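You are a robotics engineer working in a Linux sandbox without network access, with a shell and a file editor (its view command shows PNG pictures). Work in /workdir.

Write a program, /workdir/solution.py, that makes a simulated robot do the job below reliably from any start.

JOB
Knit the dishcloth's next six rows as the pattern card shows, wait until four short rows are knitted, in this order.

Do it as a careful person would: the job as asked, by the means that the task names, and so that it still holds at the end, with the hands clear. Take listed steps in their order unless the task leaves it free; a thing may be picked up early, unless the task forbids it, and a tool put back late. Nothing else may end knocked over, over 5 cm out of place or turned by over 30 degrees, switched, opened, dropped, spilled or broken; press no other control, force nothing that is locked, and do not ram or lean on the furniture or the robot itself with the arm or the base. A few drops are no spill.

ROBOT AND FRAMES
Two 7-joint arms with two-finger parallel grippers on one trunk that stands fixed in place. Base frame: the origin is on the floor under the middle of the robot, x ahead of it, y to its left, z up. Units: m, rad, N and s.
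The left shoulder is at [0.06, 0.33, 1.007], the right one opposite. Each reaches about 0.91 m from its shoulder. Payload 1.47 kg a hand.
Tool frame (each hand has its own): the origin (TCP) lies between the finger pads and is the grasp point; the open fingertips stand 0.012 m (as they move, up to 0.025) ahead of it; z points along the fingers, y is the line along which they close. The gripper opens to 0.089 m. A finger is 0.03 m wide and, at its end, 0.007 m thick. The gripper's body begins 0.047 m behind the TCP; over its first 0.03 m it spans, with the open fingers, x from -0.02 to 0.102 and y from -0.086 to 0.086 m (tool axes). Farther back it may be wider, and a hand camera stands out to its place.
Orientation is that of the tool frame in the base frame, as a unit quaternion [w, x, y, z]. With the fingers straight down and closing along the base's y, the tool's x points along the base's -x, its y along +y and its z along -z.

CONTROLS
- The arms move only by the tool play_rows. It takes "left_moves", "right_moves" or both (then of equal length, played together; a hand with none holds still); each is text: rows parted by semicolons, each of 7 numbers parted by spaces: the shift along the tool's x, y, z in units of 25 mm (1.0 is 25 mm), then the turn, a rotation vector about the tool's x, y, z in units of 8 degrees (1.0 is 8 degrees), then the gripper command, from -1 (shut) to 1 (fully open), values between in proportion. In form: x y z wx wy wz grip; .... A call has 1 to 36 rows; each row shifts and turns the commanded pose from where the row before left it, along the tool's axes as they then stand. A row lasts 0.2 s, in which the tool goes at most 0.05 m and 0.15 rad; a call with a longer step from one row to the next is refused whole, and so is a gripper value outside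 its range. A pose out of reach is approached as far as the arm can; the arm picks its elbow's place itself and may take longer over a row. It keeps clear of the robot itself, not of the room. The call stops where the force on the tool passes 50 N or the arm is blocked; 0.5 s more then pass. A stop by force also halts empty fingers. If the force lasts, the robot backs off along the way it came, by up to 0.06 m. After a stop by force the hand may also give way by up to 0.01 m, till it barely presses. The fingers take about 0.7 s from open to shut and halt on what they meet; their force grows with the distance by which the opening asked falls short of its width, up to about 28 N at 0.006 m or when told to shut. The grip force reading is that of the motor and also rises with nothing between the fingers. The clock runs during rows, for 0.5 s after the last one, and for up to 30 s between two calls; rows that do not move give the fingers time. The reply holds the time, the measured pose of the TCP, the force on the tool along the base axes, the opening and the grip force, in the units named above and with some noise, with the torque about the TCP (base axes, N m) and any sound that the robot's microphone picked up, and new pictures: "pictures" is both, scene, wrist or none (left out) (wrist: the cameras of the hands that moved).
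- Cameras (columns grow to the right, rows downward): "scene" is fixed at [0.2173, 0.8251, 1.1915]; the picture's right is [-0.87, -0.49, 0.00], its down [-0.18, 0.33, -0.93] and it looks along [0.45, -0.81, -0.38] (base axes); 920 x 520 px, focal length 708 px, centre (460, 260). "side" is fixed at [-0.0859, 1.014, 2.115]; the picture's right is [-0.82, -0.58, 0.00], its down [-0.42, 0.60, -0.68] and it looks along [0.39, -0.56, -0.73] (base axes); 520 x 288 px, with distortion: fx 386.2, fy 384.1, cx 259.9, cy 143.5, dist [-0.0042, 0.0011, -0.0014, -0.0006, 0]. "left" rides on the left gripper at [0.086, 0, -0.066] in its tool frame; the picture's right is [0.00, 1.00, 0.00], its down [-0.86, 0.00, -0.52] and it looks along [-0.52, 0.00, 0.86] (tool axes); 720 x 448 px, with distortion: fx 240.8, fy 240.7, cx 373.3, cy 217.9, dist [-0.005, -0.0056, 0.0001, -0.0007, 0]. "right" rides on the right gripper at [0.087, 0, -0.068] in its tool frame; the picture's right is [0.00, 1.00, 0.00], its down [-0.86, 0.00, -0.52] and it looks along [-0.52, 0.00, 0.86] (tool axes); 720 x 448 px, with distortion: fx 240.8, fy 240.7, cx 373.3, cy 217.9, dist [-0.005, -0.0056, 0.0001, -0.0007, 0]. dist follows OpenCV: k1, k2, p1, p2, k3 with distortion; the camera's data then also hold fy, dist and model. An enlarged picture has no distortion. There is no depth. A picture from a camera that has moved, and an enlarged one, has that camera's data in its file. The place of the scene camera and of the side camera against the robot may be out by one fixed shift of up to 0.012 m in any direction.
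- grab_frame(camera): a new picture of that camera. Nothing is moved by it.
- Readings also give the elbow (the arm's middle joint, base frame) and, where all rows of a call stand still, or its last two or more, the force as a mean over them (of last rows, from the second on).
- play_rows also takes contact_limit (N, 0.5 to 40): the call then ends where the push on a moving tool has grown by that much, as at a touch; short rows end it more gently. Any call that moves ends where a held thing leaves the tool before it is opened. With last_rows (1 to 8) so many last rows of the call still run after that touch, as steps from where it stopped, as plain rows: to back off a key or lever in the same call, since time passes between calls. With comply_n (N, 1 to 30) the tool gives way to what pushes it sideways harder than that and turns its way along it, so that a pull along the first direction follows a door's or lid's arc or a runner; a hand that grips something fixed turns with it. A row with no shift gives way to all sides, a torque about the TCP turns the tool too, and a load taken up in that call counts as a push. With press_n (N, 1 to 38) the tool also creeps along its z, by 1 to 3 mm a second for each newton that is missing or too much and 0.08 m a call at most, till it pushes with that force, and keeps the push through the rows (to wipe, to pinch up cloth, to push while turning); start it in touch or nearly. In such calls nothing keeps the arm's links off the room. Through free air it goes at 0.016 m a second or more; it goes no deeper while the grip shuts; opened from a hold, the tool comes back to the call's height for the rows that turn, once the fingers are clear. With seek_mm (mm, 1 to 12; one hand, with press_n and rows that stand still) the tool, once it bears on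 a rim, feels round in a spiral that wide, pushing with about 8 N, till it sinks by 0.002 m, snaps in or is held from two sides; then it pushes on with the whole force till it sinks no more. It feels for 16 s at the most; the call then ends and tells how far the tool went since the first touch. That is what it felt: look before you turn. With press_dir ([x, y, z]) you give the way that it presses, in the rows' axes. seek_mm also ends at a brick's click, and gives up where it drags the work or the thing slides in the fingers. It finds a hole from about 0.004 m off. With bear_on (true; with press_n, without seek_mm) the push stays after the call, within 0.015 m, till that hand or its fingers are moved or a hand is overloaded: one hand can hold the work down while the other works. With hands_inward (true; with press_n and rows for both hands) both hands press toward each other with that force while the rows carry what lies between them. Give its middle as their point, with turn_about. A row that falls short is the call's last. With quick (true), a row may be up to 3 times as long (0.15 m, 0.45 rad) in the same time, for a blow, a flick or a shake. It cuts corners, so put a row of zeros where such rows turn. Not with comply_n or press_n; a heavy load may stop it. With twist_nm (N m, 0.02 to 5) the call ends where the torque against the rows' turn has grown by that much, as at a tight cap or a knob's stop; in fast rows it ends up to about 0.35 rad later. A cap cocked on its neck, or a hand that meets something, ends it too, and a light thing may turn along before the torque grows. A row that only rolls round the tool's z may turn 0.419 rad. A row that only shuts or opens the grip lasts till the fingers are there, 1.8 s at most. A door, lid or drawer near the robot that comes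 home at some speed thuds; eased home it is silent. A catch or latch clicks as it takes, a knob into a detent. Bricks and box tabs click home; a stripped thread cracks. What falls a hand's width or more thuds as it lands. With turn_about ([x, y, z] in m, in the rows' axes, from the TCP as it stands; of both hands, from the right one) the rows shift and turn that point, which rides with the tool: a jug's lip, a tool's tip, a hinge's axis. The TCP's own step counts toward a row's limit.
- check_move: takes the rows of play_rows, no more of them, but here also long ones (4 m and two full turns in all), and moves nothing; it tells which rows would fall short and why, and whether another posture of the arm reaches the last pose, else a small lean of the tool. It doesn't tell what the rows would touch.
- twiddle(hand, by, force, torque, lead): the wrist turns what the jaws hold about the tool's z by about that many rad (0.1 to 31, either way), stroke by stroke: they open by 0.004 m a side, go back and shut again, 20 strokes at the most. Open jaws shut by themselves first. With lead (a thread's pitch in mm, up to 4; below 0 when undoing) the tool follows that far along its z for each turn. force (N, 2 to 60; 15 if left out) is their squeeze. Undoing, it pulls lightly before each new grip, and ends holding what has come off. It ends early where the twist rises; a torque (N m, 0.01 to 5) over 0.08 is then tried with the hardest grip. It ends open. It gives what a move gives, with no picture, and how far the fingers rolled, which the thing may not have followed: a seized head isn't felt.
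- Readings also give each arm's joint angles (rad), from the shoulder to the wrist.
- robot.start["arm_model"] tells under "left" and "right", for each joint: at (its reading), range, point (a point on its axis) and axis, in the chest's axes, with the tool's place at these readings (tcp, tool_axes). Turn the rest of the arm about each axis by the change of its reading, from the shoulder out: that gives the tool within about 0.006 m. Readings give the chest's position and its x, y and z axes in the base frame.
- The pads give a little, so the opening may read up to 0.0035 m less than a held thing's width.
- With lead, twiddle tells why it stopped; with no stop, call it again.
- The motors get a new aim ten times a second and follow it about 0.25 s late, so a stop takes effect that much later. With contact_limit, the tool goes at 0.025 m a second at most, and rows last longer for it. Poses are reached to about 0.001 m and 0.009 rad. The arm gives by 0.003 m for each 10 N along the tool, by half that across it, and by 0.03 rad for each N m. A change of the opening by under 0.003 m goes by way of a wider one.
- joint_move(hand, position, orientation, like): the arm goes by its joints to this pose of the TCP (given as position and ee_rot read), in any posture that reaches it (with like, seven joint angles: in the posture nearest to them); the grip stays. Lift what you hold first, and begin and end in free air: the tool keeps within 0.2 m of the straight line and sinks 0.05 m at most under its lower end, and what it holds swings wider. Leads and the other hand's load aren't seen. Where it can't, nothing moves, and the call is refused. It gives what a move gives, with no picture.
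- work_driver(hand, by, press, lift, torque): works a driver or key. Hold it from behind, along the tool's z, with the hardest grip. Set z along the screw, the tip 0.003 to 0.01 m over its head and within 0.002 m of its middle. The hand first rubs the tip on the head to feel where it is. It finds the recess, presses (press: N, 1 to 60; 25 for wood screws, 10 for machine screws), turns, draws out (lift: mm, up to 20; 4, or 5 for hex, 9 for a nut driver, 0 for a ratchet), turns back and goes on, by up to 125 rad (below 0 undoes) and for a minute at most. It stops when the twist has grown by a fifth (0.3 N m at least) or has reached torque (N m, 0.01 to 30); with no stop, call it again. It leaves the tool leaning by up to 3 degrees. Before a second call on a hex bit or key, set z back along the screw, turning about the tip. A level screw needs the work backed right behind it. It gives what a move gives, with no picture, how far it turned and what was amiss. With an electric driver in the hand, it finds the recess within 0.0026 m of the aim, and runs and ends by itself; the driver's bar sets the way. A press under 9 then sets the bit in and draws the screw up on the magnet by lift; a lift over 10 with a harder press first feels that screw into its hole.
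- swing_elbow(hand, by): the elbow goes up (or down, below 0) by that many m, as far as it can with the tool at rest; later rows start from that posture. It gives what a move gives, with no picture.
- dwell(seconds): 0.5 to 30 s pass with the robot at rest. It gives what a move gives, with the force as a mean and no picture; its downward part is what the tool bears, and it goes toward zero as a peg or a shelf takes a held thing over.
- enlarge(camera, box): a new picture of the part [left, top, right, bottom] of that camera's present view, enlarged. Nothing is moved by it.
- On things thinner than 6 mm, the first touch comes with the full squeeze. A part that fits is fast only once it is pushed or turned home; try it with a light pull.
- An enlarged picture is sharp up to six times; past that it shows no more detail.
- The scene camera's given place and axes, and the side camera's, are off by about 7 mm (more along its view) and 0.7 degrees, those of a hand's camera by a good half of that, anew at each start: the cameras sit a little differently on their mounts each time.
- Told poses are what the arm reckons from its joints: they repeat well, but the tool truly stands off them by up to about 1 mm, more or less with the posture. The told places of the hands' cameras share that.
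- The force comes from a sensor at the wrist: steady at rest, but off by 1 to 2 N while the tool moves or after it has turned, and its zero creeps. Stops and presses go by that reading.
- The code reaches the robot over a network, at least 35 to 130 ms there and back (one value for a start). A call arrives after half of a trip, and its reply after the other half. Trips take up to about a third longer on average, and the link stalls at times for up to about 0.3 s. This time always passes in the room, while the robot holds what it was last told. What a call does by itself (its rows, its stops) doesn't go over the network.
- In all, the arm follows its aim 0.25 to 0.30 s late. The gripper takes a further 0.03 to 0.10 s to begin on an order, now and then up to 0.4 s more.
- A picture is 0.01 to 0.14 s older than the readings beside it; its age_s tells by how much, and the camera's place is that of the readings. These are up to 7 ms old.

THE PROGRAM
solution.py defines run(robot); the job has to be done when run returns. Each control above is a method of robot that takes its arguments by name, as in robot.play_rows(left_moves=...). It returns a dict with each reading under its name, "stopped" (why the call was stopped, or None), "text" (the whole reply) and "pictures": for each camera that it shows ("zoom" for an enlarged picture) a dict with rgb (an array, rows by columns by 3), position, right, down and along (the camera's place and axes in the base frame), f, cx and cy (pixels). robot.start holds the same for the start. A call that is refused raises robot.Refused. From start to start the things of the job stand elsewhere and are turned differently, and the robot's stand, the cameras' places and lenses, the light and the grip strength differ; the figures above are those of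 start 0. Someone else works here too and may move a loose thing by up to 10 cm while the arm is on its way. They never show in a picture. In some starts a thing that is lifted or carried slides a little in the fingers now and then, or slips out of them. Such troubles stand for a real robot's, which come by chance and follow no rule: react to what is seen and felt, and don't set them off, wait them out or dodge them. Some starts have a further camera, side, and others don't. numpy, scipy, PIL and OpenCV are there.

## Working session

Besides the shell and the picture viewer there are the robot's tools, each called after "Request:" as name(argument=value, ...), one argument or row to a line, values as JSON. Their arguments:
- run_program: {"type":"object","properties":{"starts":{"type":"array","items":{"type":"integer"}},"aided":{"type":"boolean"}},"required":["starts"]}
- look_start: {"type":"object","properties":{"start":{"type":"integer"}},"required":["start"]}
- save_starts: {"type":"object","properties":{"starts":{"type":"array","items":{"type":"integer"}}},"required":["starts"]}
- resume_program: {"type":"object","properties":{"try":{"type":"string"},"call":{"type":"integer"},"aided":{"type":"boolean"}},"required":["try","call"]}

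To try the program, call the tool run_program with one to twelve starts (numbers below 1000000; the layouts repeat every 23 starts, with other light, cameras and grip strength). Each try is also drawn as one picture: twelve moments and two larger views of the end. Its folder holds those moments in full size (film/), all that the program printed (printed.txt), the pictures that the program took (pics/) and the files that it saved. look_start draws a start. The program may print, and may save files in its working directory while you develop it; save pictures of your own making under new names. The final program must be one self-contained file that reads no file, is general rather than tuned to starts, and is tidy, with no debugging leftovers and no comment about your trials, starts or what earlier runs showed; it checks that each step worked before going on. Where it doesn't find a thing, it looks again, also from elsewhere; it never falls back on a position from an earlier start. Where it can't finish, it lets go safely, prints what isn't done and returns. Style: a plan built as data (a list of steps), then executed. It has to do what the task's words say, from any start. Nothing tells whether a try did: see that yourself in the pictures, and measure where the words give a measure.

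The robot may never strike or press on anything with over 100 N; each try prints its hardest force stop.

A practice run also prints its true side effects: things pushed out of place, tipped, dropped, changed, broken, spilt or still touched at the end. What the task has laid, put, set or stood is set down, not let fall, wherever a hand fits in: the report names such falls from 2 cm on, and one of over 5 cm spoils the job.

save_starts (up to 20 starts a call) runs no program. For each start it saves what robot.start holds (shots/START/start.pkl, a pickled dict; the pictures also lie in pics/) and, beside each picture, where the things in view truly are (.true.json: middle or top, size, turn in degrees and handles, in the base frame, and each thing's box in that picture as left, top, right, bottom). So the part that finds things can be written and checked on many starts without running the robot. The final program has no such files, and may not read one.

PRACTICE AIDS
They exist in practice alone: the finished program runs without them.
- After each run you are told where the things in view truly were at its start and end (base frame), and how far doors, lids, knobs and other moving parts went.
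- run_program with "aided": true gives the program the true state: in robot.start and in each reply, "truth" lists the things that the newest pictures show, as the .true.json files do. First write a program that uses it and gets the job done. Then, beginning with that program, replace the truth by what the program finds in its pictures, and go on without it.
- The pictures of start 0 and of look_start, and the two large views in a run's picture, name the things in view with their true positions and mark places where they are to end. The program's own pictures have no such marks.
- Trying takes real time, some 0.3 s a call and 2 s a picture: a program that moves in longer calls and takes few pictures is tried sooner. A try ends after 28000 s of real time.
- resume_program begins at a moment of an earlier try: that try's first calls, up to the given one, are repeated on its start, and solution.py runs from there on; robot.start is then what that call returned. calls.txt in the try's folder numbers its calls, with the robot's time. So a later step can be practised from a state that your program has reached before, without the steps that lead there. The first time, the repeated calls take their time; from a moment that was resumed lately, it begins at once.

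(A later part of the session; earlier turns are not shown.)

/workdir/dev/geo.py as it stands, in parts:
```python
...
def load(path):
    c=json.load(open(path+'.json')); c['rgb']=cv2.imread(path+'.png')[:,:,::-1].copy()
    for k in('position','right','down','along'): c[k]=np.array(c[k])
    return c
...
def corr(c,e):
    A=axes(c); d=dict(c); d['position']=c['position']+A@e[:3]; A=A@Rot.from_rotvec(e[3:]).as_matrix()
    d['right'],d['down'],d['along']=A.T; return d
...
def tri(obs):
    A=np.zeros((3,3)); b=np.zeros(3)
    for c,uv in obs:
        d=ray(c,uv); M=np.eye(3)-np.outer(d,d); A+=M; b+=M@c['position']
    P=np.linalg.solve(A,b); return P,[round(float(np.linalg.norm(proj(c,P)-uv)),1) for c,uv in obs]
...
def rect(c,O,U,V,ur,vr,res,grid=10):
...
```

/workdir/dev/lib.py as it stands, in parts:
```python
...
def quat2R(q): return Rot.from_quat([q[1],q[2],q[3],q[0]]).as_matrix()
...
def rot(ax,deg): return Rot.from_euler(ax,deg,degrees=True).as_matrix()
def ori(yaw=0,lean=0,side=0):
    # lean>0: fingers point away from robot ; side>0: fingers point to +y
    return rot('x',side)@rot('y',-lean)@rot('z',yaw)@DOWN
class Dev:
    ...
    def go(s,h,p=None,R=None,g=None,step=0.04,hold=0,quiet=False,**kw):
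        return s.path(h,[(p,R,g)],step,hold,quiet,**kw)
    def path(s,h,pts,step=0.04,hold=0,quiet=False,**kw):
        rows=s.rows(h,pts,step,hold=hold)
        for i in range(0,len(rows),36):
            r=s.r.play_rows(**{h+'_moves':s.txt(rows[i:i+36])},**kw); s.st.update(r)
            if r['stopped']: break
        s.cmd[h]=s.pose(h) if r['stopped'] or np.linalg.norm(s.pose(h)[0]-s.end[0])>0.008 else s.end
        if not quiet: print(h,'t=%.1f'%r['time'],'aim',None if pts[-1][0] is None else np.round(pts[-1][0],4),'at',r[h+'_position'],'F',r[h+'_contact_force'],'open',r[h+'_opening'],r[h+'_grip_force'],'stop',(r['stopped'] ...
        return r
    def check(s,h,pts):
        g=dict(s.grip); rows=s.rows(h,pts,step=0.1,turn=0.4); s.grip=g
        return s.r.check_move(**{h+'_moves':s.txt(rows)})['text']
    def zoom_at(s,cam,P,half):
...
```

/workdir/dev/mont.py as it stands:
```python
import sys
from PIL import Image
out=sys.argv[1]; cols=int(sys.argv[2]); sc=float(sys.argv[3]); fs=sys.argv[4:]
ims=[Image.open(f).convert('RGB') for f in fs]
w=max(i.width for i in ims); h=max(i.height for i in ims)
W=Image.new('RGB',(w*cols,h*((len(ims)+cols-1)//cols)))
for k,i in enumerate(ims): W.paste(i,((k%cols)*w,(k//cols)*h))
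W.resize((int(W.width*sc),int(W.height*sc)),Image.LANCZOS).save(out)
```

View /workdir/pics/a.png

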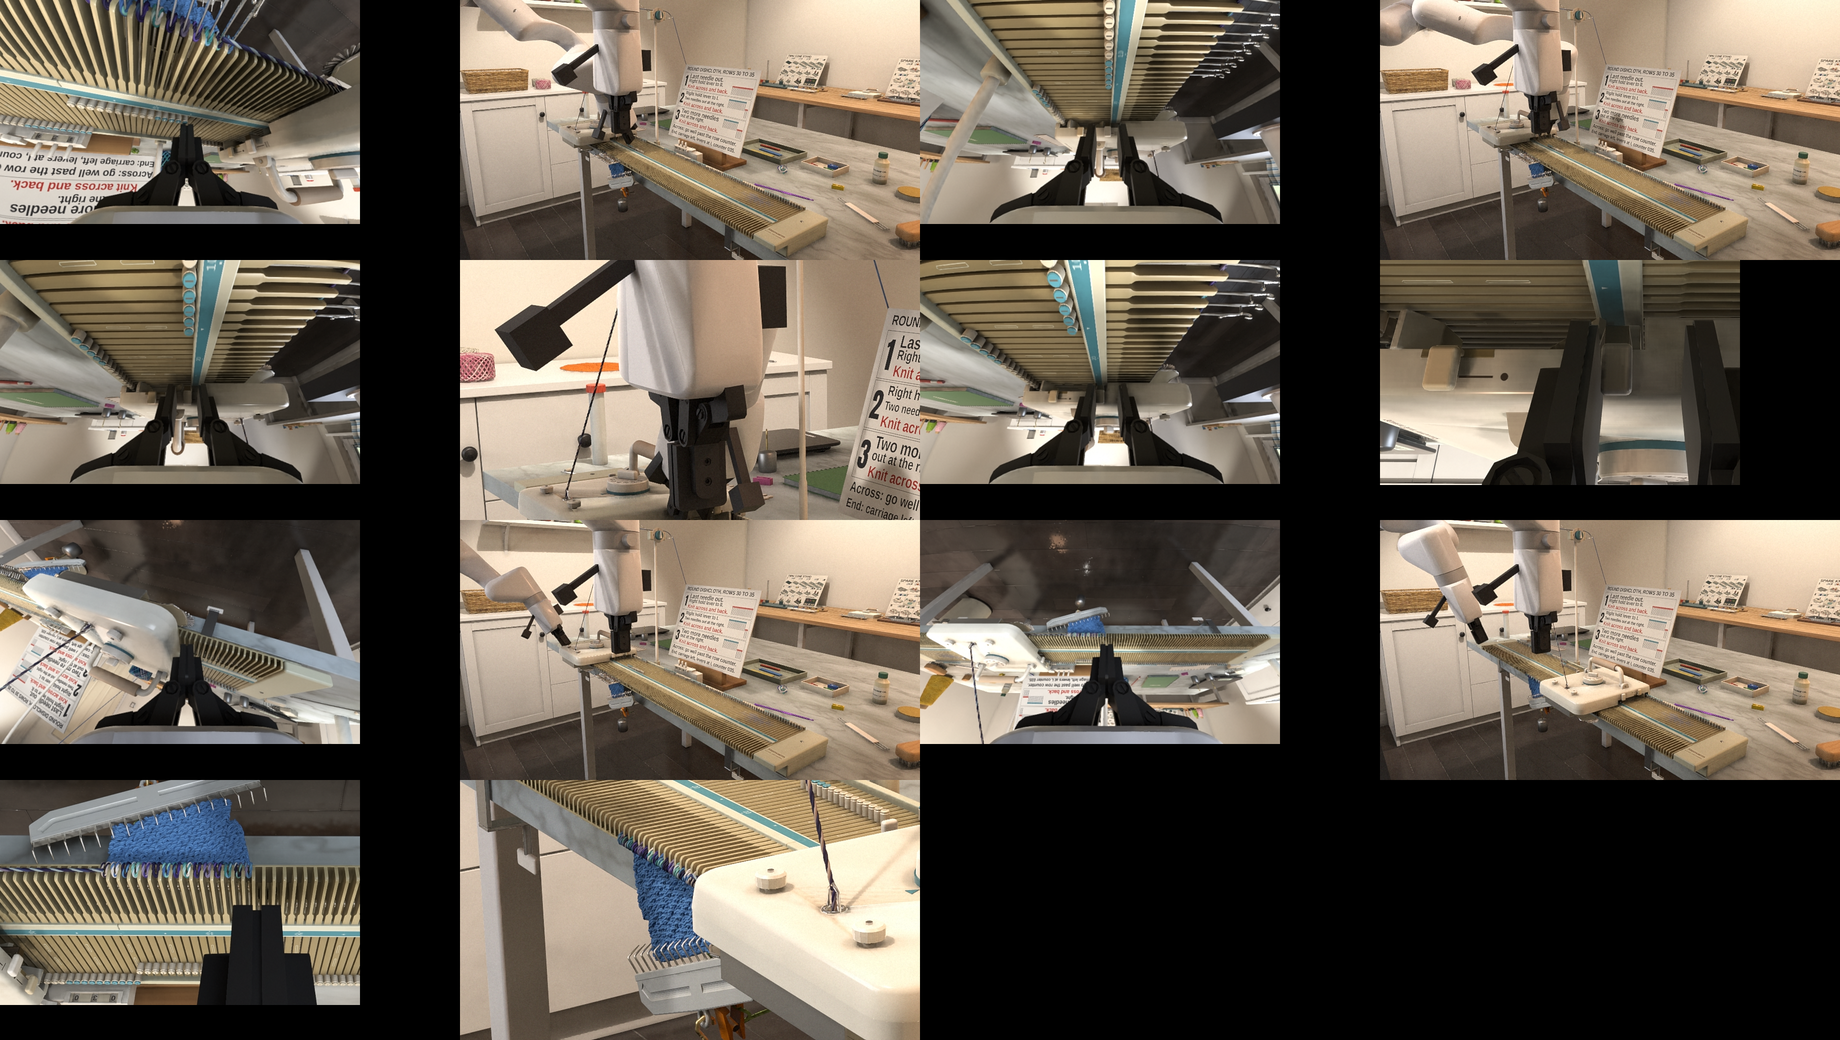

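```bash
cd /workdir; cat > dev/kin.py <<'EOF'
import pickle, numpy as np, sys
sys.path.insert(0,'/workdir/dev')
from lib import *
AM=pickle.load(open('/workdir/shots/0/start.pkl','rb'))['arm_model']
CH=np.array([0,0,1.007])
def fk(h,q):
    m=AM[h]; R=np.eye(3); t=np.zeros(3); P=[];A=[]
    for i in range(7):
        p=R@np.array(m['point'][i])+t; a=R@np.array(m['axis'][i]); P.append(p+CH);A.append(a)
        D=Rot.from_rotvec(a/np.linalg.norm(a)*(q[i]-m['at'][i])).as_matrix(); R=D@R; t=D@(t-p)+p
    return R@np.array(m['tcp'])+t+CH, R@np.array(m['tool_axes']).T, np.array(P),np.array(A)
def ik(h,p,R,q0):
    q=np.array(q0,float); rg=np.array(AM[h]['range'])
    for it in range(150):
        x,Q,P,A=fk(h,q); e=np.r_[p-x,0.3*Rot.from_matrix(R@Q.T).as_rotvec()]
        if np.linalg.norm(e)<1e-4: break
        J=np.vstack([np.cross(A,x-P).T,0.3*A.T]); dq=J.T@np.linalg.solve(J@J.T+1e-4*np.eye(6),e)
        q=np.clip(q+dq*min(1,0.2/abs(dq).max()),rg[:,0],rg[:,1])
    return q,np.linalg.norm(e)
def boxd(P,lo,hi): return np.linalg.norm(np.maximum(0,np.maximum(np.array(lo)-P,P-np.array(hi))),axis=1).min()
def segd(P,a,b):
    t=np.clip((P-a)@(b-a)/((b-a)@(b-a)),0,1); return np.linalg.norm(P-a-t[:,None]*(b-a),axis=1).min()
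def clear(h,q,pts):
    x,Q,P,A=fk(h,q); L=(pts-x)@Q
    g=min(boxd(L,[-.016,-.02,-.03],[.016,.02,.025]),boxd(L,[-.02,-.06,-.077],[.02,.06,-.025]),boxd(L,[-.038,-.055,-.15],[.038,.055,-.077]),boxd(L,[-.056,-.02,-.125],[0,.02,-.08]),boxd(L,[0,-.018,-.13],[.11,.018,-.05]))
    w=min(segd(pts,P[6],P[6]-0.1*Q[:,2])-.042,segd(pts,P[5],P[6]-0.08*Q[:,2])-.05,segd(pts,P[5]-.045*A[5],P[5]+.045*A[5])-.045,segd(pts,P[5],P[3])-.065)
    return round(g*1000),round(w*1000)
def line(a,b): return np.linspace(a,b,80)
def yarn(M,yc): return M+line([-0.095,yc,0.835],[-0.045,0.083,1.215])
def mast(M): return M+np.vstack([line([.091,.083,.8],[.091,.083,1.19]),line([.091,.083,1.19],[-0.045,0.083,1.215])])
LAY=[(.675,-.05),(.575,0),(.625,.1),(.575,-.1),(.575,.05),(.675,.05),(.675,.1),(.675,-.1),(.525,0),(.725,0)]
def test(name,h,p,R,c,yc,lay=LAY):
    out=[]
    for xy in lay:
        M=np.array([*xy,0]); q0=[0.6,0.2,-0.2,1.8,0,1.0,-2.2] if h=='left' else [0.6,0.2,-0.2,1.8,0,1.0,-2.2]
        q,e=ik(h,M+p-R@c,R,q0)
        out.append('X' if e>1e-3 else (*clear(h,q,yarn(M,yc)),min(clear(h,q,mast(M))),q))
    ok=[o for o in out if o!='X']; Q=np.array([o[3] for o in ok])
    print(name,'unreach',[xy for xy,o in zip(lay,out) if o=='X'],'yarn grip/wrist, mast',np.min([o[:3] for o in ok],0),'\n      q',np.round(Q.min(0),1),np.round(Q.max(0),1))
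if __name__=='__main__':
    LOW=np.array([0.015,0,0.025]); UP=np.array([-0.015,0,0.025])
    for yaw in (0,20):
      for x in (.053,0): test(f'L15 yaw{yaw} x{x}','left',[x,.094,.798],rot('z',yaw)@ori(0,28),LOW,.276)
    test('L3','left',[.053,.018,.798],ori(0,28),LOW,.276)
    for yaw in (90,75): test(f'lever{yaw}','left',[-.01,.179,.822],rot('z',yaw)@ori(0,30),UP,.276)
    for s in (10,20):
      for y in (.276,-.18):
        test(f'pushL s{s} y{y}','left',[-.085,y+.092,.818],ori(0,25,-s),np.array([0,-.0065,.025]),y)
        test(f'pushR s{s} y{y}','right',[-.085,y-.092,.818],ori(0,25,s),np.array([0,.0065,.025]),y)
EOF
python3 dev/kin.py
```

```text
L15 yaw0 x0.053 unreach [] yarn grip/wrist, mast [ 70 -39  11] 
      q [ 0.4  0.4 -0.3  1.3 -0.5  0.2 -2.8] [ 0.8  0.9 -0.2  2.2 -0.1  0.5 -2.2]
L15 yaw0 x0 unreach [] yarn grip/wrist, mast [ 57 -11  64] 
      q [ 0.4  0.2 -0.4  1.6 -0.8  0.1 -2.7] [ 0.9  0.7 -0.2  2.3 -0.1  0.4 -1.9]
L15 yaw20 x0.053 unreach [] yarn grip/wrist, mast [ 91 -26   6] 
      q [ 0.5  0.4 -0.4  1.2 -0.6  0.3 -2.3] [ 0.8  1.  -0.3  2.1 -0.2  0.8 -1.7]
L15 yaw20 x0 unreach [] yarn grip/wrist, mast [ 66 -10  58] 
      q [ 0.6  0.3 -0.4  1.5 -0.8  0.3 -2.2] [ 0.9  0.8 -0.3  2.3 -0.3  0.7 -1.6]
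L3 unreach [] yarn grip/wrist, mast [134  11  31] 
      q [ 0.5  0.5 -0.3  1.  -0.5  0.2 -2.6] [ 0.8  1.1 -0.2  2.  -0.2  0.7 -2.1]
lever90 unreach [(0.675, -0.1)] yarn grip/wrist, mast [73 -3 44] 
      q [ 0.5  0.4 -0.5  0.5 -0.3  1.1 -1.2] [ 0.9  1.3 -0.3  1.9 -0.1  1.6 -0.8]
lever75 unreach [] yarn grip/wrist, mast [ 62 -14  62] 
      q [ 0.6  0.4 -0.4  1.  -0.5  0.9 -1.3] [ 0.9  1.  -0.3  2.  -0.2  1.3 -1. ]
pushL s10 y0.276 unreach [] yarn grip/wrist, mast [ 60 147 301] 
      q [-1.8 -0.5 -1.6  2.2 -0.7 -0.  -3.1] [ 1.1  0.6  1.3  2.9 -0.   0.3 -3.1]
pushR s10 y0.276 unreach [] yarn grip/wrist, mast [ 17  56 150] 
      q [ 0.8  0.4 -0.2  0.9 -0.6  0.3 -2.2] [ 1.1  1.1 -0.1  2.1 -0.2  0.8 -1.6]
pushL s10 y-0.18 unreach [] yarn grip/wrist, mast [ 11  45 152] 
      q [ 0.7  0.3 -0.2  1.5 -0.7  0.1 -2.4] [ 1.   0.8 -0.1  2.3 -0.2  0.5 -1.6]
pushR s10 y-0.18 unreach [] yarn grip/wrist, mast [ 60 152 359] 
      q [-1.2 -0.4 -1.5  2.2 -0.5 -0.  -3.1] [ 1.1  0.4  1.   2.9  0.3  0.2 -3. ]
pushL s20 y0.276 unreach [] yarn grip/wrist, mast [ 71 164 310] 
      q [-1.8 -0.8 -1.7  2.2 -0.8 -0.  -3.1] [ 1.4  0.9  1.3  2.8 -0.2  0.5 -3.1]
pushR s20 y0.276 unreach [] yarn grip/wrist, mast [ 30  73 173] 
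      q [ 0.7  0.3 -0.2  1.2 -0.5 -0.  -2.4] [ 1.1  1.  -0.   2.3 -0.   0.5 -1.6]
pushL s20 y-0.18 unreach [] yarn grip/wrist, mast [ 17  57 169] 
      q [ 0.4  0.3 -0.4  1.6 -0.6 -0.1 -2.8] [ 1.1  0.7  0.1  2.4  0.3  0.3 -1.6]
pushR s20 y-0.18 unreach [] yarn grip/wrist, mast [ 71 168 369] 
      q [-1.4 -0.6 -1.6  2.2 -0.6 -0.1 -3.1] [ 1.6  0.6  1.2  2.9  0.2  0.2 -3.1]
```

```bash
cd /workdir; cat > dev/e7.py <<'EOF'
def run(robot):
    d=Dev(robot)
    M=np.array([0.625,-0.05,0])
    LOW=np.array([0.015,0,0.025]); UP=np.array([-0.015,0,0.025])
    def at(p,R,c=LOW): return M+p-R@c
    h='left'
    d.go('right',M+[-0.3,-0.3,1.05],ori(),g=-1)
    R=ori(0,28)
    d.path(h,[(M+[-0.2,0.03,0.95],ori(),-1),(at([-0.08,0.01,0.85],R),R,None),(at([0.05,0.01,0.83],R),R,None)])
    for k,(dy,hold) in enumerate([(0,2),(0,4),(.0005,0),(.001,0),(.001,3),(.0005,0),(0,0),(0,3),(.004,3),(0,3),(.004,3),(0,3)]):
        r=d.go(h,at([0.05,0.01+dy,0.83],R),R,hold=hold,quiet=True)
        print(k,dy,hold,np.round(1000*(np.array(r[h+'_position'])-at([0.05,0.01+dy,0.83],R)),1),np.round(1000*Rot.from_matrix(quat2R(r[h+'_ee_rot'])@R.T).as_rotvec(),0))
    print(r[h+'_ee_rot'])
    print(d.check(h,[(at([0.4,0.01,0.83],R),R,None)]))
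    d.path(h,[(at([-0.17,0.05,0.9],R),R,None),(M+[-0.17,0.238,0.91],R,None)])
    d.zoom_at('scene',M+[-0.08,0.23,0.95],0.25)
    d.go(h,M+[-0.09,0.238,0.91],R,step=0.004,contact_limit=3,pictures='wrist')
    d.zoom_at('scene',M+[-0.08,0.23,0.95],0.25)
    d.go(h,M+[-0.07,0.238,0.91],R,step=0.004,contact_limit=3,pictures='wrist')
    d.zoom_at('scene',M+[-0.08,0.23,0.95],0.25)
EOF
cat dev/lib.py dev/e7.py > solution.py
```

```text
(no output)
```

Request:
run_program(
  starts=[3],
  aided=true,
)

```text
start 3: the program ran to its end; ended at 30 s after 21 calls; force stops 0; side effects: none; picture: runs/010_start3/film.png
truly, at the start (base frame, m): knitting machine middle [0.625, -0.05, 0.736], turned -90.0 degrees; stitch dial middle [0.601, 0.226, 0.834], turned to 120.0 degrees (shut 0.0, open 240.0); carriage handle middle [0.637, 0.226, 0.861], turned to 0.0 degrees (shut 0.0, open 80.0); carriage middle [0.594, 0.226, 0.813], slid to -0.276 (shut -0.44, open 0.44); twenty-fourth right needle middle [0.656, -0.203, 0.795], slid to 0.0 (shut 0.0, open 0.07); twenty-fifth right needle middle [0.656, -0.209, 0.795], slid to 0.0 (shut 0.0, open 0.07); twenty-third right needle middle [0.656, -0.196, 0.795], slid to 0.0 (shut 0.0, open 0.07); twenty-sixth right needle middle [0.656, -0.216, 0.795], slid to 0.0 (shut 0.0, open 0.07); twenty-second right needle middle [0.656, -0.19, 0.795], slid to 0.0 (shut 0.0, open 0.07); twenty-seventh right needle middle [0.656, -0.222, 0.795], slid to 0.0 (shut 0.0, open 0.07); twenty-first right needle middle [0.656, -0.183, 0.795], slid to 0.0 (shut 0.0, open 0.07); twenty-eighth right needle middle [0.656, -0.229, 0.795], slid to 0.0 (shut 0.0, open 0.07); twentieth right needle middle [0.656, -0.177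, 0.795], slid to 0.0 (shut 0.0, open 0.07); twenty-ninth right needle middle [0.656, -0.235, 0.795], slid to 0.0 (shut 0.0, open 0.07); nineteenth right needle middle [0.656, -0.17, 0.795], slid to 0.0 (shut 0.0, open 0.07); thirtieth right needle middle [0.656, -0.242, 0.795], slid to 0.0 (shut 0.0, open 0.07)
truly, at the end (base frame, m): knitting machine middle [0.625, -0.05, 0.736], turned -90.0 degrees; stitch dial middle [0.601, 0.226, 0.834], turned to 120.0 degrees (shut 0.0, open 240.0); carriage handle middle [0.637, 0.226, 0.861], turned to 0.0 degrees (shut 0.0, open 80.0); carriage middle [0.594, 0.226, 0.813], slid to -0.276 (shut -0.44, open 0.44); right hold lever middle [0.637, 0.147, 0.805], slid to 0.0 (shut 0.0, open 0.013); right slip lever middle [0.663, 0.127, 0.816], slid to 0.0 (shut 0.0, open 0.013); thirtieth left needle middle [0.656, 0.142, 0.795], slid to 0.0 (shut 0.0, open 0.07); twenty-ninth left needle middle [0.656, 0.135, 0.795], slid to 0.0 (shut 0.0, open 0.07); twenty-eighth left needle middle [0.656, 0.129, 0.795], slid to 0.0 (shut 0.0, open 0.07); twenty-seventh left needle middle [0.656, 0.122, 0.795], slid to 0.0 (shut 0.0, open 0.07); twenty-sixth left needle middle [0.656, 0.116, 0.795], slid to 0.0 (shut 0.0, open 0.07); twenty-fifth left needle middle [0.656, 0.109, 0.795], slid to 0.0 (shut 0.0, open 0.07); twenty-fourth left needle middle [0.656, 0.103, 0.795], slid to 0.0 (shut 0.0, open 0.07); left hold lever middle [0.637, 0.304, 0.805], slid to 0.0 (shut 0.0, open 0.013); twenty-third left needle middle [0.656, 0.096, 0.795], slid to 0.0 (shut 0.0, open 0.07); twenty-second left needle middle [0.656, 0.09, 0.795], slid to 0.0 (shut 0.0, open 0.07)
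truly, parts that move: stitch dial turns from 0 (shut) to 240 (open) degrees: 120 at the start, 120 to 120 on the way, 120 at the end; carriage handle turns from 0 (shut) to 80 (open) degrees: 0 at the start, 0 to 0 on the way, 0 at the end; carriage slides from -440 (shut) to 440 (open) mm: -276 at the start, -276 to -276 on the way, -276 at the end; twenty-fourth right needle slides from 0 (shut) to 70 (open) mm: 0 at the start, 0 to 0 on the way, 0 at the end; twenty-fifth right needle slides from 0 (shut) to 70 (open) mm: 0 at the start, 0 to 0 on the way, 0 at the end; twenty-third right needle slides from 0 (shut) to 70 (open) mm: 0 at the start, 0 to 0 on the way, 0 at the end; twenty-sixth right needle slides from 0 (shut) to 70 (open) mm: 0 at the start, 0 to 0 on the way, 0 at the end; twenty-second right needle slides from 0 (shut) to 70 (open) mm: 0 at the start, 0 to 0 on the way, 0 at the end
right t=1.8 aim [ 0.325 -0.35   1.05 ] at [0.3247, -0.3498, 1.0492] F [-0.2, 0.2, -0.4] open 0.0 22.5 stop  []
left t=5.8 aim [ 0.6765 -0.04    0.8591] at [0.676, -0.0403, 0.8604] F [0.2, 0.7, 0.3] open 0.0 22.7 stop  []
0 0 2 [ 0.2  0.9 -0.3] [ 4. -0.  1.]
1 0 4 [ 0.1  0.7 -0.1] [ 4. -0.  1.]
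2 0.0005 0 [ 0.1  0.2 -0.2] [ 2. -0. -1.]
3 0.001 0 [ 0.1 -0.3 -0.1] [ 4. -0.  1.]
4 0.001 3 [ 0.1 -0.3 -0.1] [ 2. -0. -1.]
5 0.0005 0 [ 0.1  0.2 -0.2] [ 4. -0.  1.]
6 0 0 [ 0.1  0.7 -0.1] [ 2. -0. -1.]
7 0 3 [ 0.1  0.8 -0.1] [ 4. -0.  1.]
8 0.004 3 [ 0.1  0.6 -0.2] [ 4. -0.  1.]
9 0 3 [-0.3  0.4 -0.3] [ 2. -0. -1.]
10 0.004 3 [-0.1  0.4 -0.2] [ 4. -0.  1.]
11 0 3 [ 0.1  0.5 -0.4] [ 2. -0. -1.]
[0.242, 0.001, 0.97, 0.001]
left hand would fall short: row 2, 3, 4 (row 2: the arm is stretched; short by 0.061 m and 0.0 rad; no clear posture reaches the last pose from here)
left t=23.8 aim [0.455 0.188 0.91 ] at [0.4547, 0.1888, 0.9095] F [-0.4, 0.6, 0.3] open 0.0 22.5 stop  []
left t=28.7 aim [0.535 0.188 0.91 ] at [0.5354, 0.1882, 0.9103] F [0.0, -0.2, 0.1] open 0.0 22.8 stop  []
left t=30.4 aim [0.555 0.188 0.91 ] at [0.5548, 0.1885, 0.9098] F [-0.3, -0.2, 0.1] open 0.0 22.7 stop  []
```

```bash
cd /workdir; python3 dev/mont.py pics/a.png 3 0.6 $(ls runs/010*/pics/*.png | grep -v /000_)
```

```text
(no output)
```

View /workdir/pics/a.png

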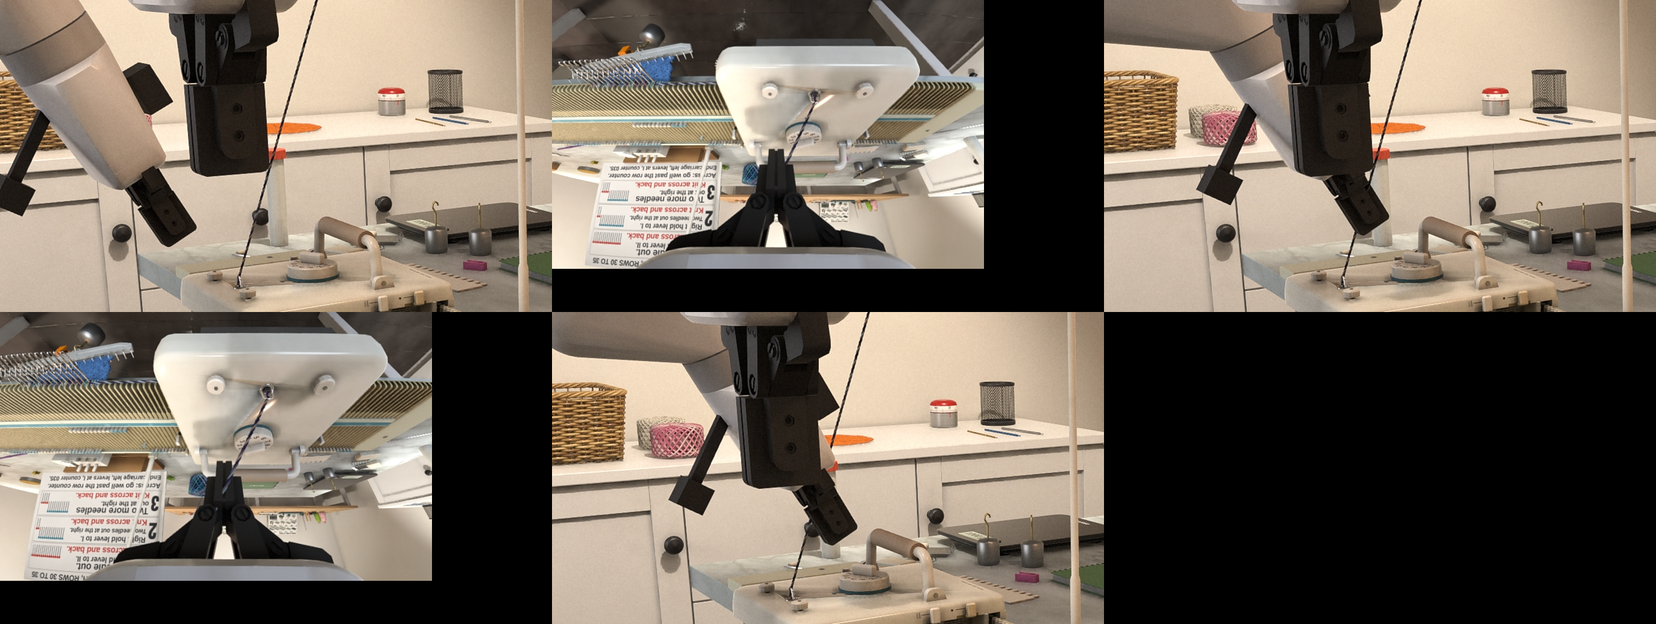

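```bash
cd /workdir; cat > dev/fit3.py <<'EOF'
import sys; sys.path.insert(0,'dev')
from geo import *
p=np.load('dev/r3.npy'); O=np.array([p[0]-.0695,p[1],p[2]])
def L(f):
    c=corr(load(f),p[4:]); c['position']=c['position']-O; return c
a=L('runs/003_start3/pics/003_zoom'); b=L('runs/004_start3/pics/022_zoom'); c=L('runs/004_start3/pics/024_zoom')
for n,u,v,w in [('0',(667,173),(689-600,279),(1306-1200,252)),('2',(584,174),(654-600,280),(1272-1200,252)),('9',(500,175),(619-600,280),(1239-1200,252))]:
    P,e=tri([(a,np.array(u)),(b,np.array(v)*1.2),(c,np.array(w)*1.2)]); print(n,P,e)
ims=[rect(k,[P[0],0,0],[0,-1,0],[0,0,-1],(10,110),(-25,10),0.12) for k in (a,b,c)]
cv2.imwrite('pics/a.png',np.vstack(ims))
MS=[(.675,-.05),(.575,0),(.625,.1),(.625,-.05),(.575,-.1),(.575,.05),(.625,-.05),(.625,.05),(.675,-.05),(.625,-.05),(.675,.05),(.625,-.05)]
def blue(c):
    f=cv2.GaussianBlur(c['rgb'].astype(np.float32),(0,0),1.2); r,g,b=f.transpose(2,0,1)
    m=((b-r>0.3*b+6)&(b-g>0.13*b)&(g>r)).astype(np.uint8); m=cv2.morphologyEx(m,cv2.MORPH_CLOSE,np.ones((5,5)))
    n,l,s,ce=cv2.connectedComponentsWithStats(m)
    return [(ce[i],s[i,4],f[l==i].mean(0)) for i in range(1,n) if s[i,4]>25]
for s in range(12):
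    l,r=load(f'shots/{s}/pics/000_left'),load(f'shots/{s}/pics/000_right'); out=[]
    for u,au,cu in blue(l):
        for v,av,cv in blue(r):
            P,e=tri([(l,u),(r,v)])
            if max(e)<8: out.append((np.round((P-[MS[s][0]-.002,MS[s][1],.804])*1000).tolist(),e,int(au),int(av),cu.round().tolist()))
    print(s,len(blue(l)),len(blue(r)),out)
EOF
python3 dev/fit3.py
```

```text
0 [ 0.101355   -0.02859284  0.00076188] [4.8, 4.7, 3.7]
2 [ 0.10144695 -0.04546579  0.00084246] [4.8, 4.6, 3.8]
9 [ 0.10200019 -0.06233503  0.00052189] [5.5, 5.4, 4.6]
0 3 1 [([-39.0, 50.0, -98.0], [0.1, 0.1], 226, 156, [78.0, 106.0, 135.0])]
1 3 2 [([-49.0, 69.0, -109.0], [2.5, 2.6], 102, 73, [79.0, 110.0, 147.0]), ([-59.0, 79.0, -80.0], [2.2, 2.3], 102, 59, [79.0, 110.0, 147.0])]
2 2 2 [([-68.0, 49.0, -57.0], [0.1, 0.1], 500, 437, [74.0, 102.0, 135.0]), ([-1562.0, 174.0, 1026.0], [4.8, 4.5], 815, 32, [52.0, 77.0, 98.0])]
3 4 1 [([-54.0, 64.0, -77.0], [0.1, 0.1], 265, 391, [76.0, 97.0, 130.0])]
4 2 1 [([-49.0, 64.0, -89.0], [1.3, 1.5], 197, 346, [88.0, 115.0, 150.0])]
5 3 1 [([-49.0, 62.0, -84.0], [0.8, 0.8], 219, 161, [76.0, 95.0, 123.0])]
6 3 2 [([-53.0, 65.0, -70.0], [1.7, 1.5], 113, 470, [100.0, 135.0, 176.0]), ([-4370.0, 1047.0, 2121.0], [0.5, 0.5], 191, 26, [57.0, 81.0, 101.0])]
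7 2 1 [([-56.0, 55.0, -72.0], [1.5, 1.8], 477, 469, [72.0, 96.0, 125.0])]
8 2 1 [([-47.0, 64.0, -76.0], [3.0, 3.2], 372, 411, [83.0, 104.0, 139.0])]
9 2 2 [([-58.0, 56.0, -62.0], [1.1, 1.0], 579, 660, [76.0, 100.0, 133.0]), ([-1705.0, 286.0, 889.0], [0.8, 0.8], 1081, 26, [53.0, 77.0, 99.0])]
10 3 1 [([-33.0, 43.0, -93.0], [0.8, 0.8], 643, 126, [78.0, 100.0, 134.0])]
11 2 1 [([-57.0, 59.0, -66.0], [1.0, 1.0], 357, 595, [82.0, 107.0, 147.0])]
```

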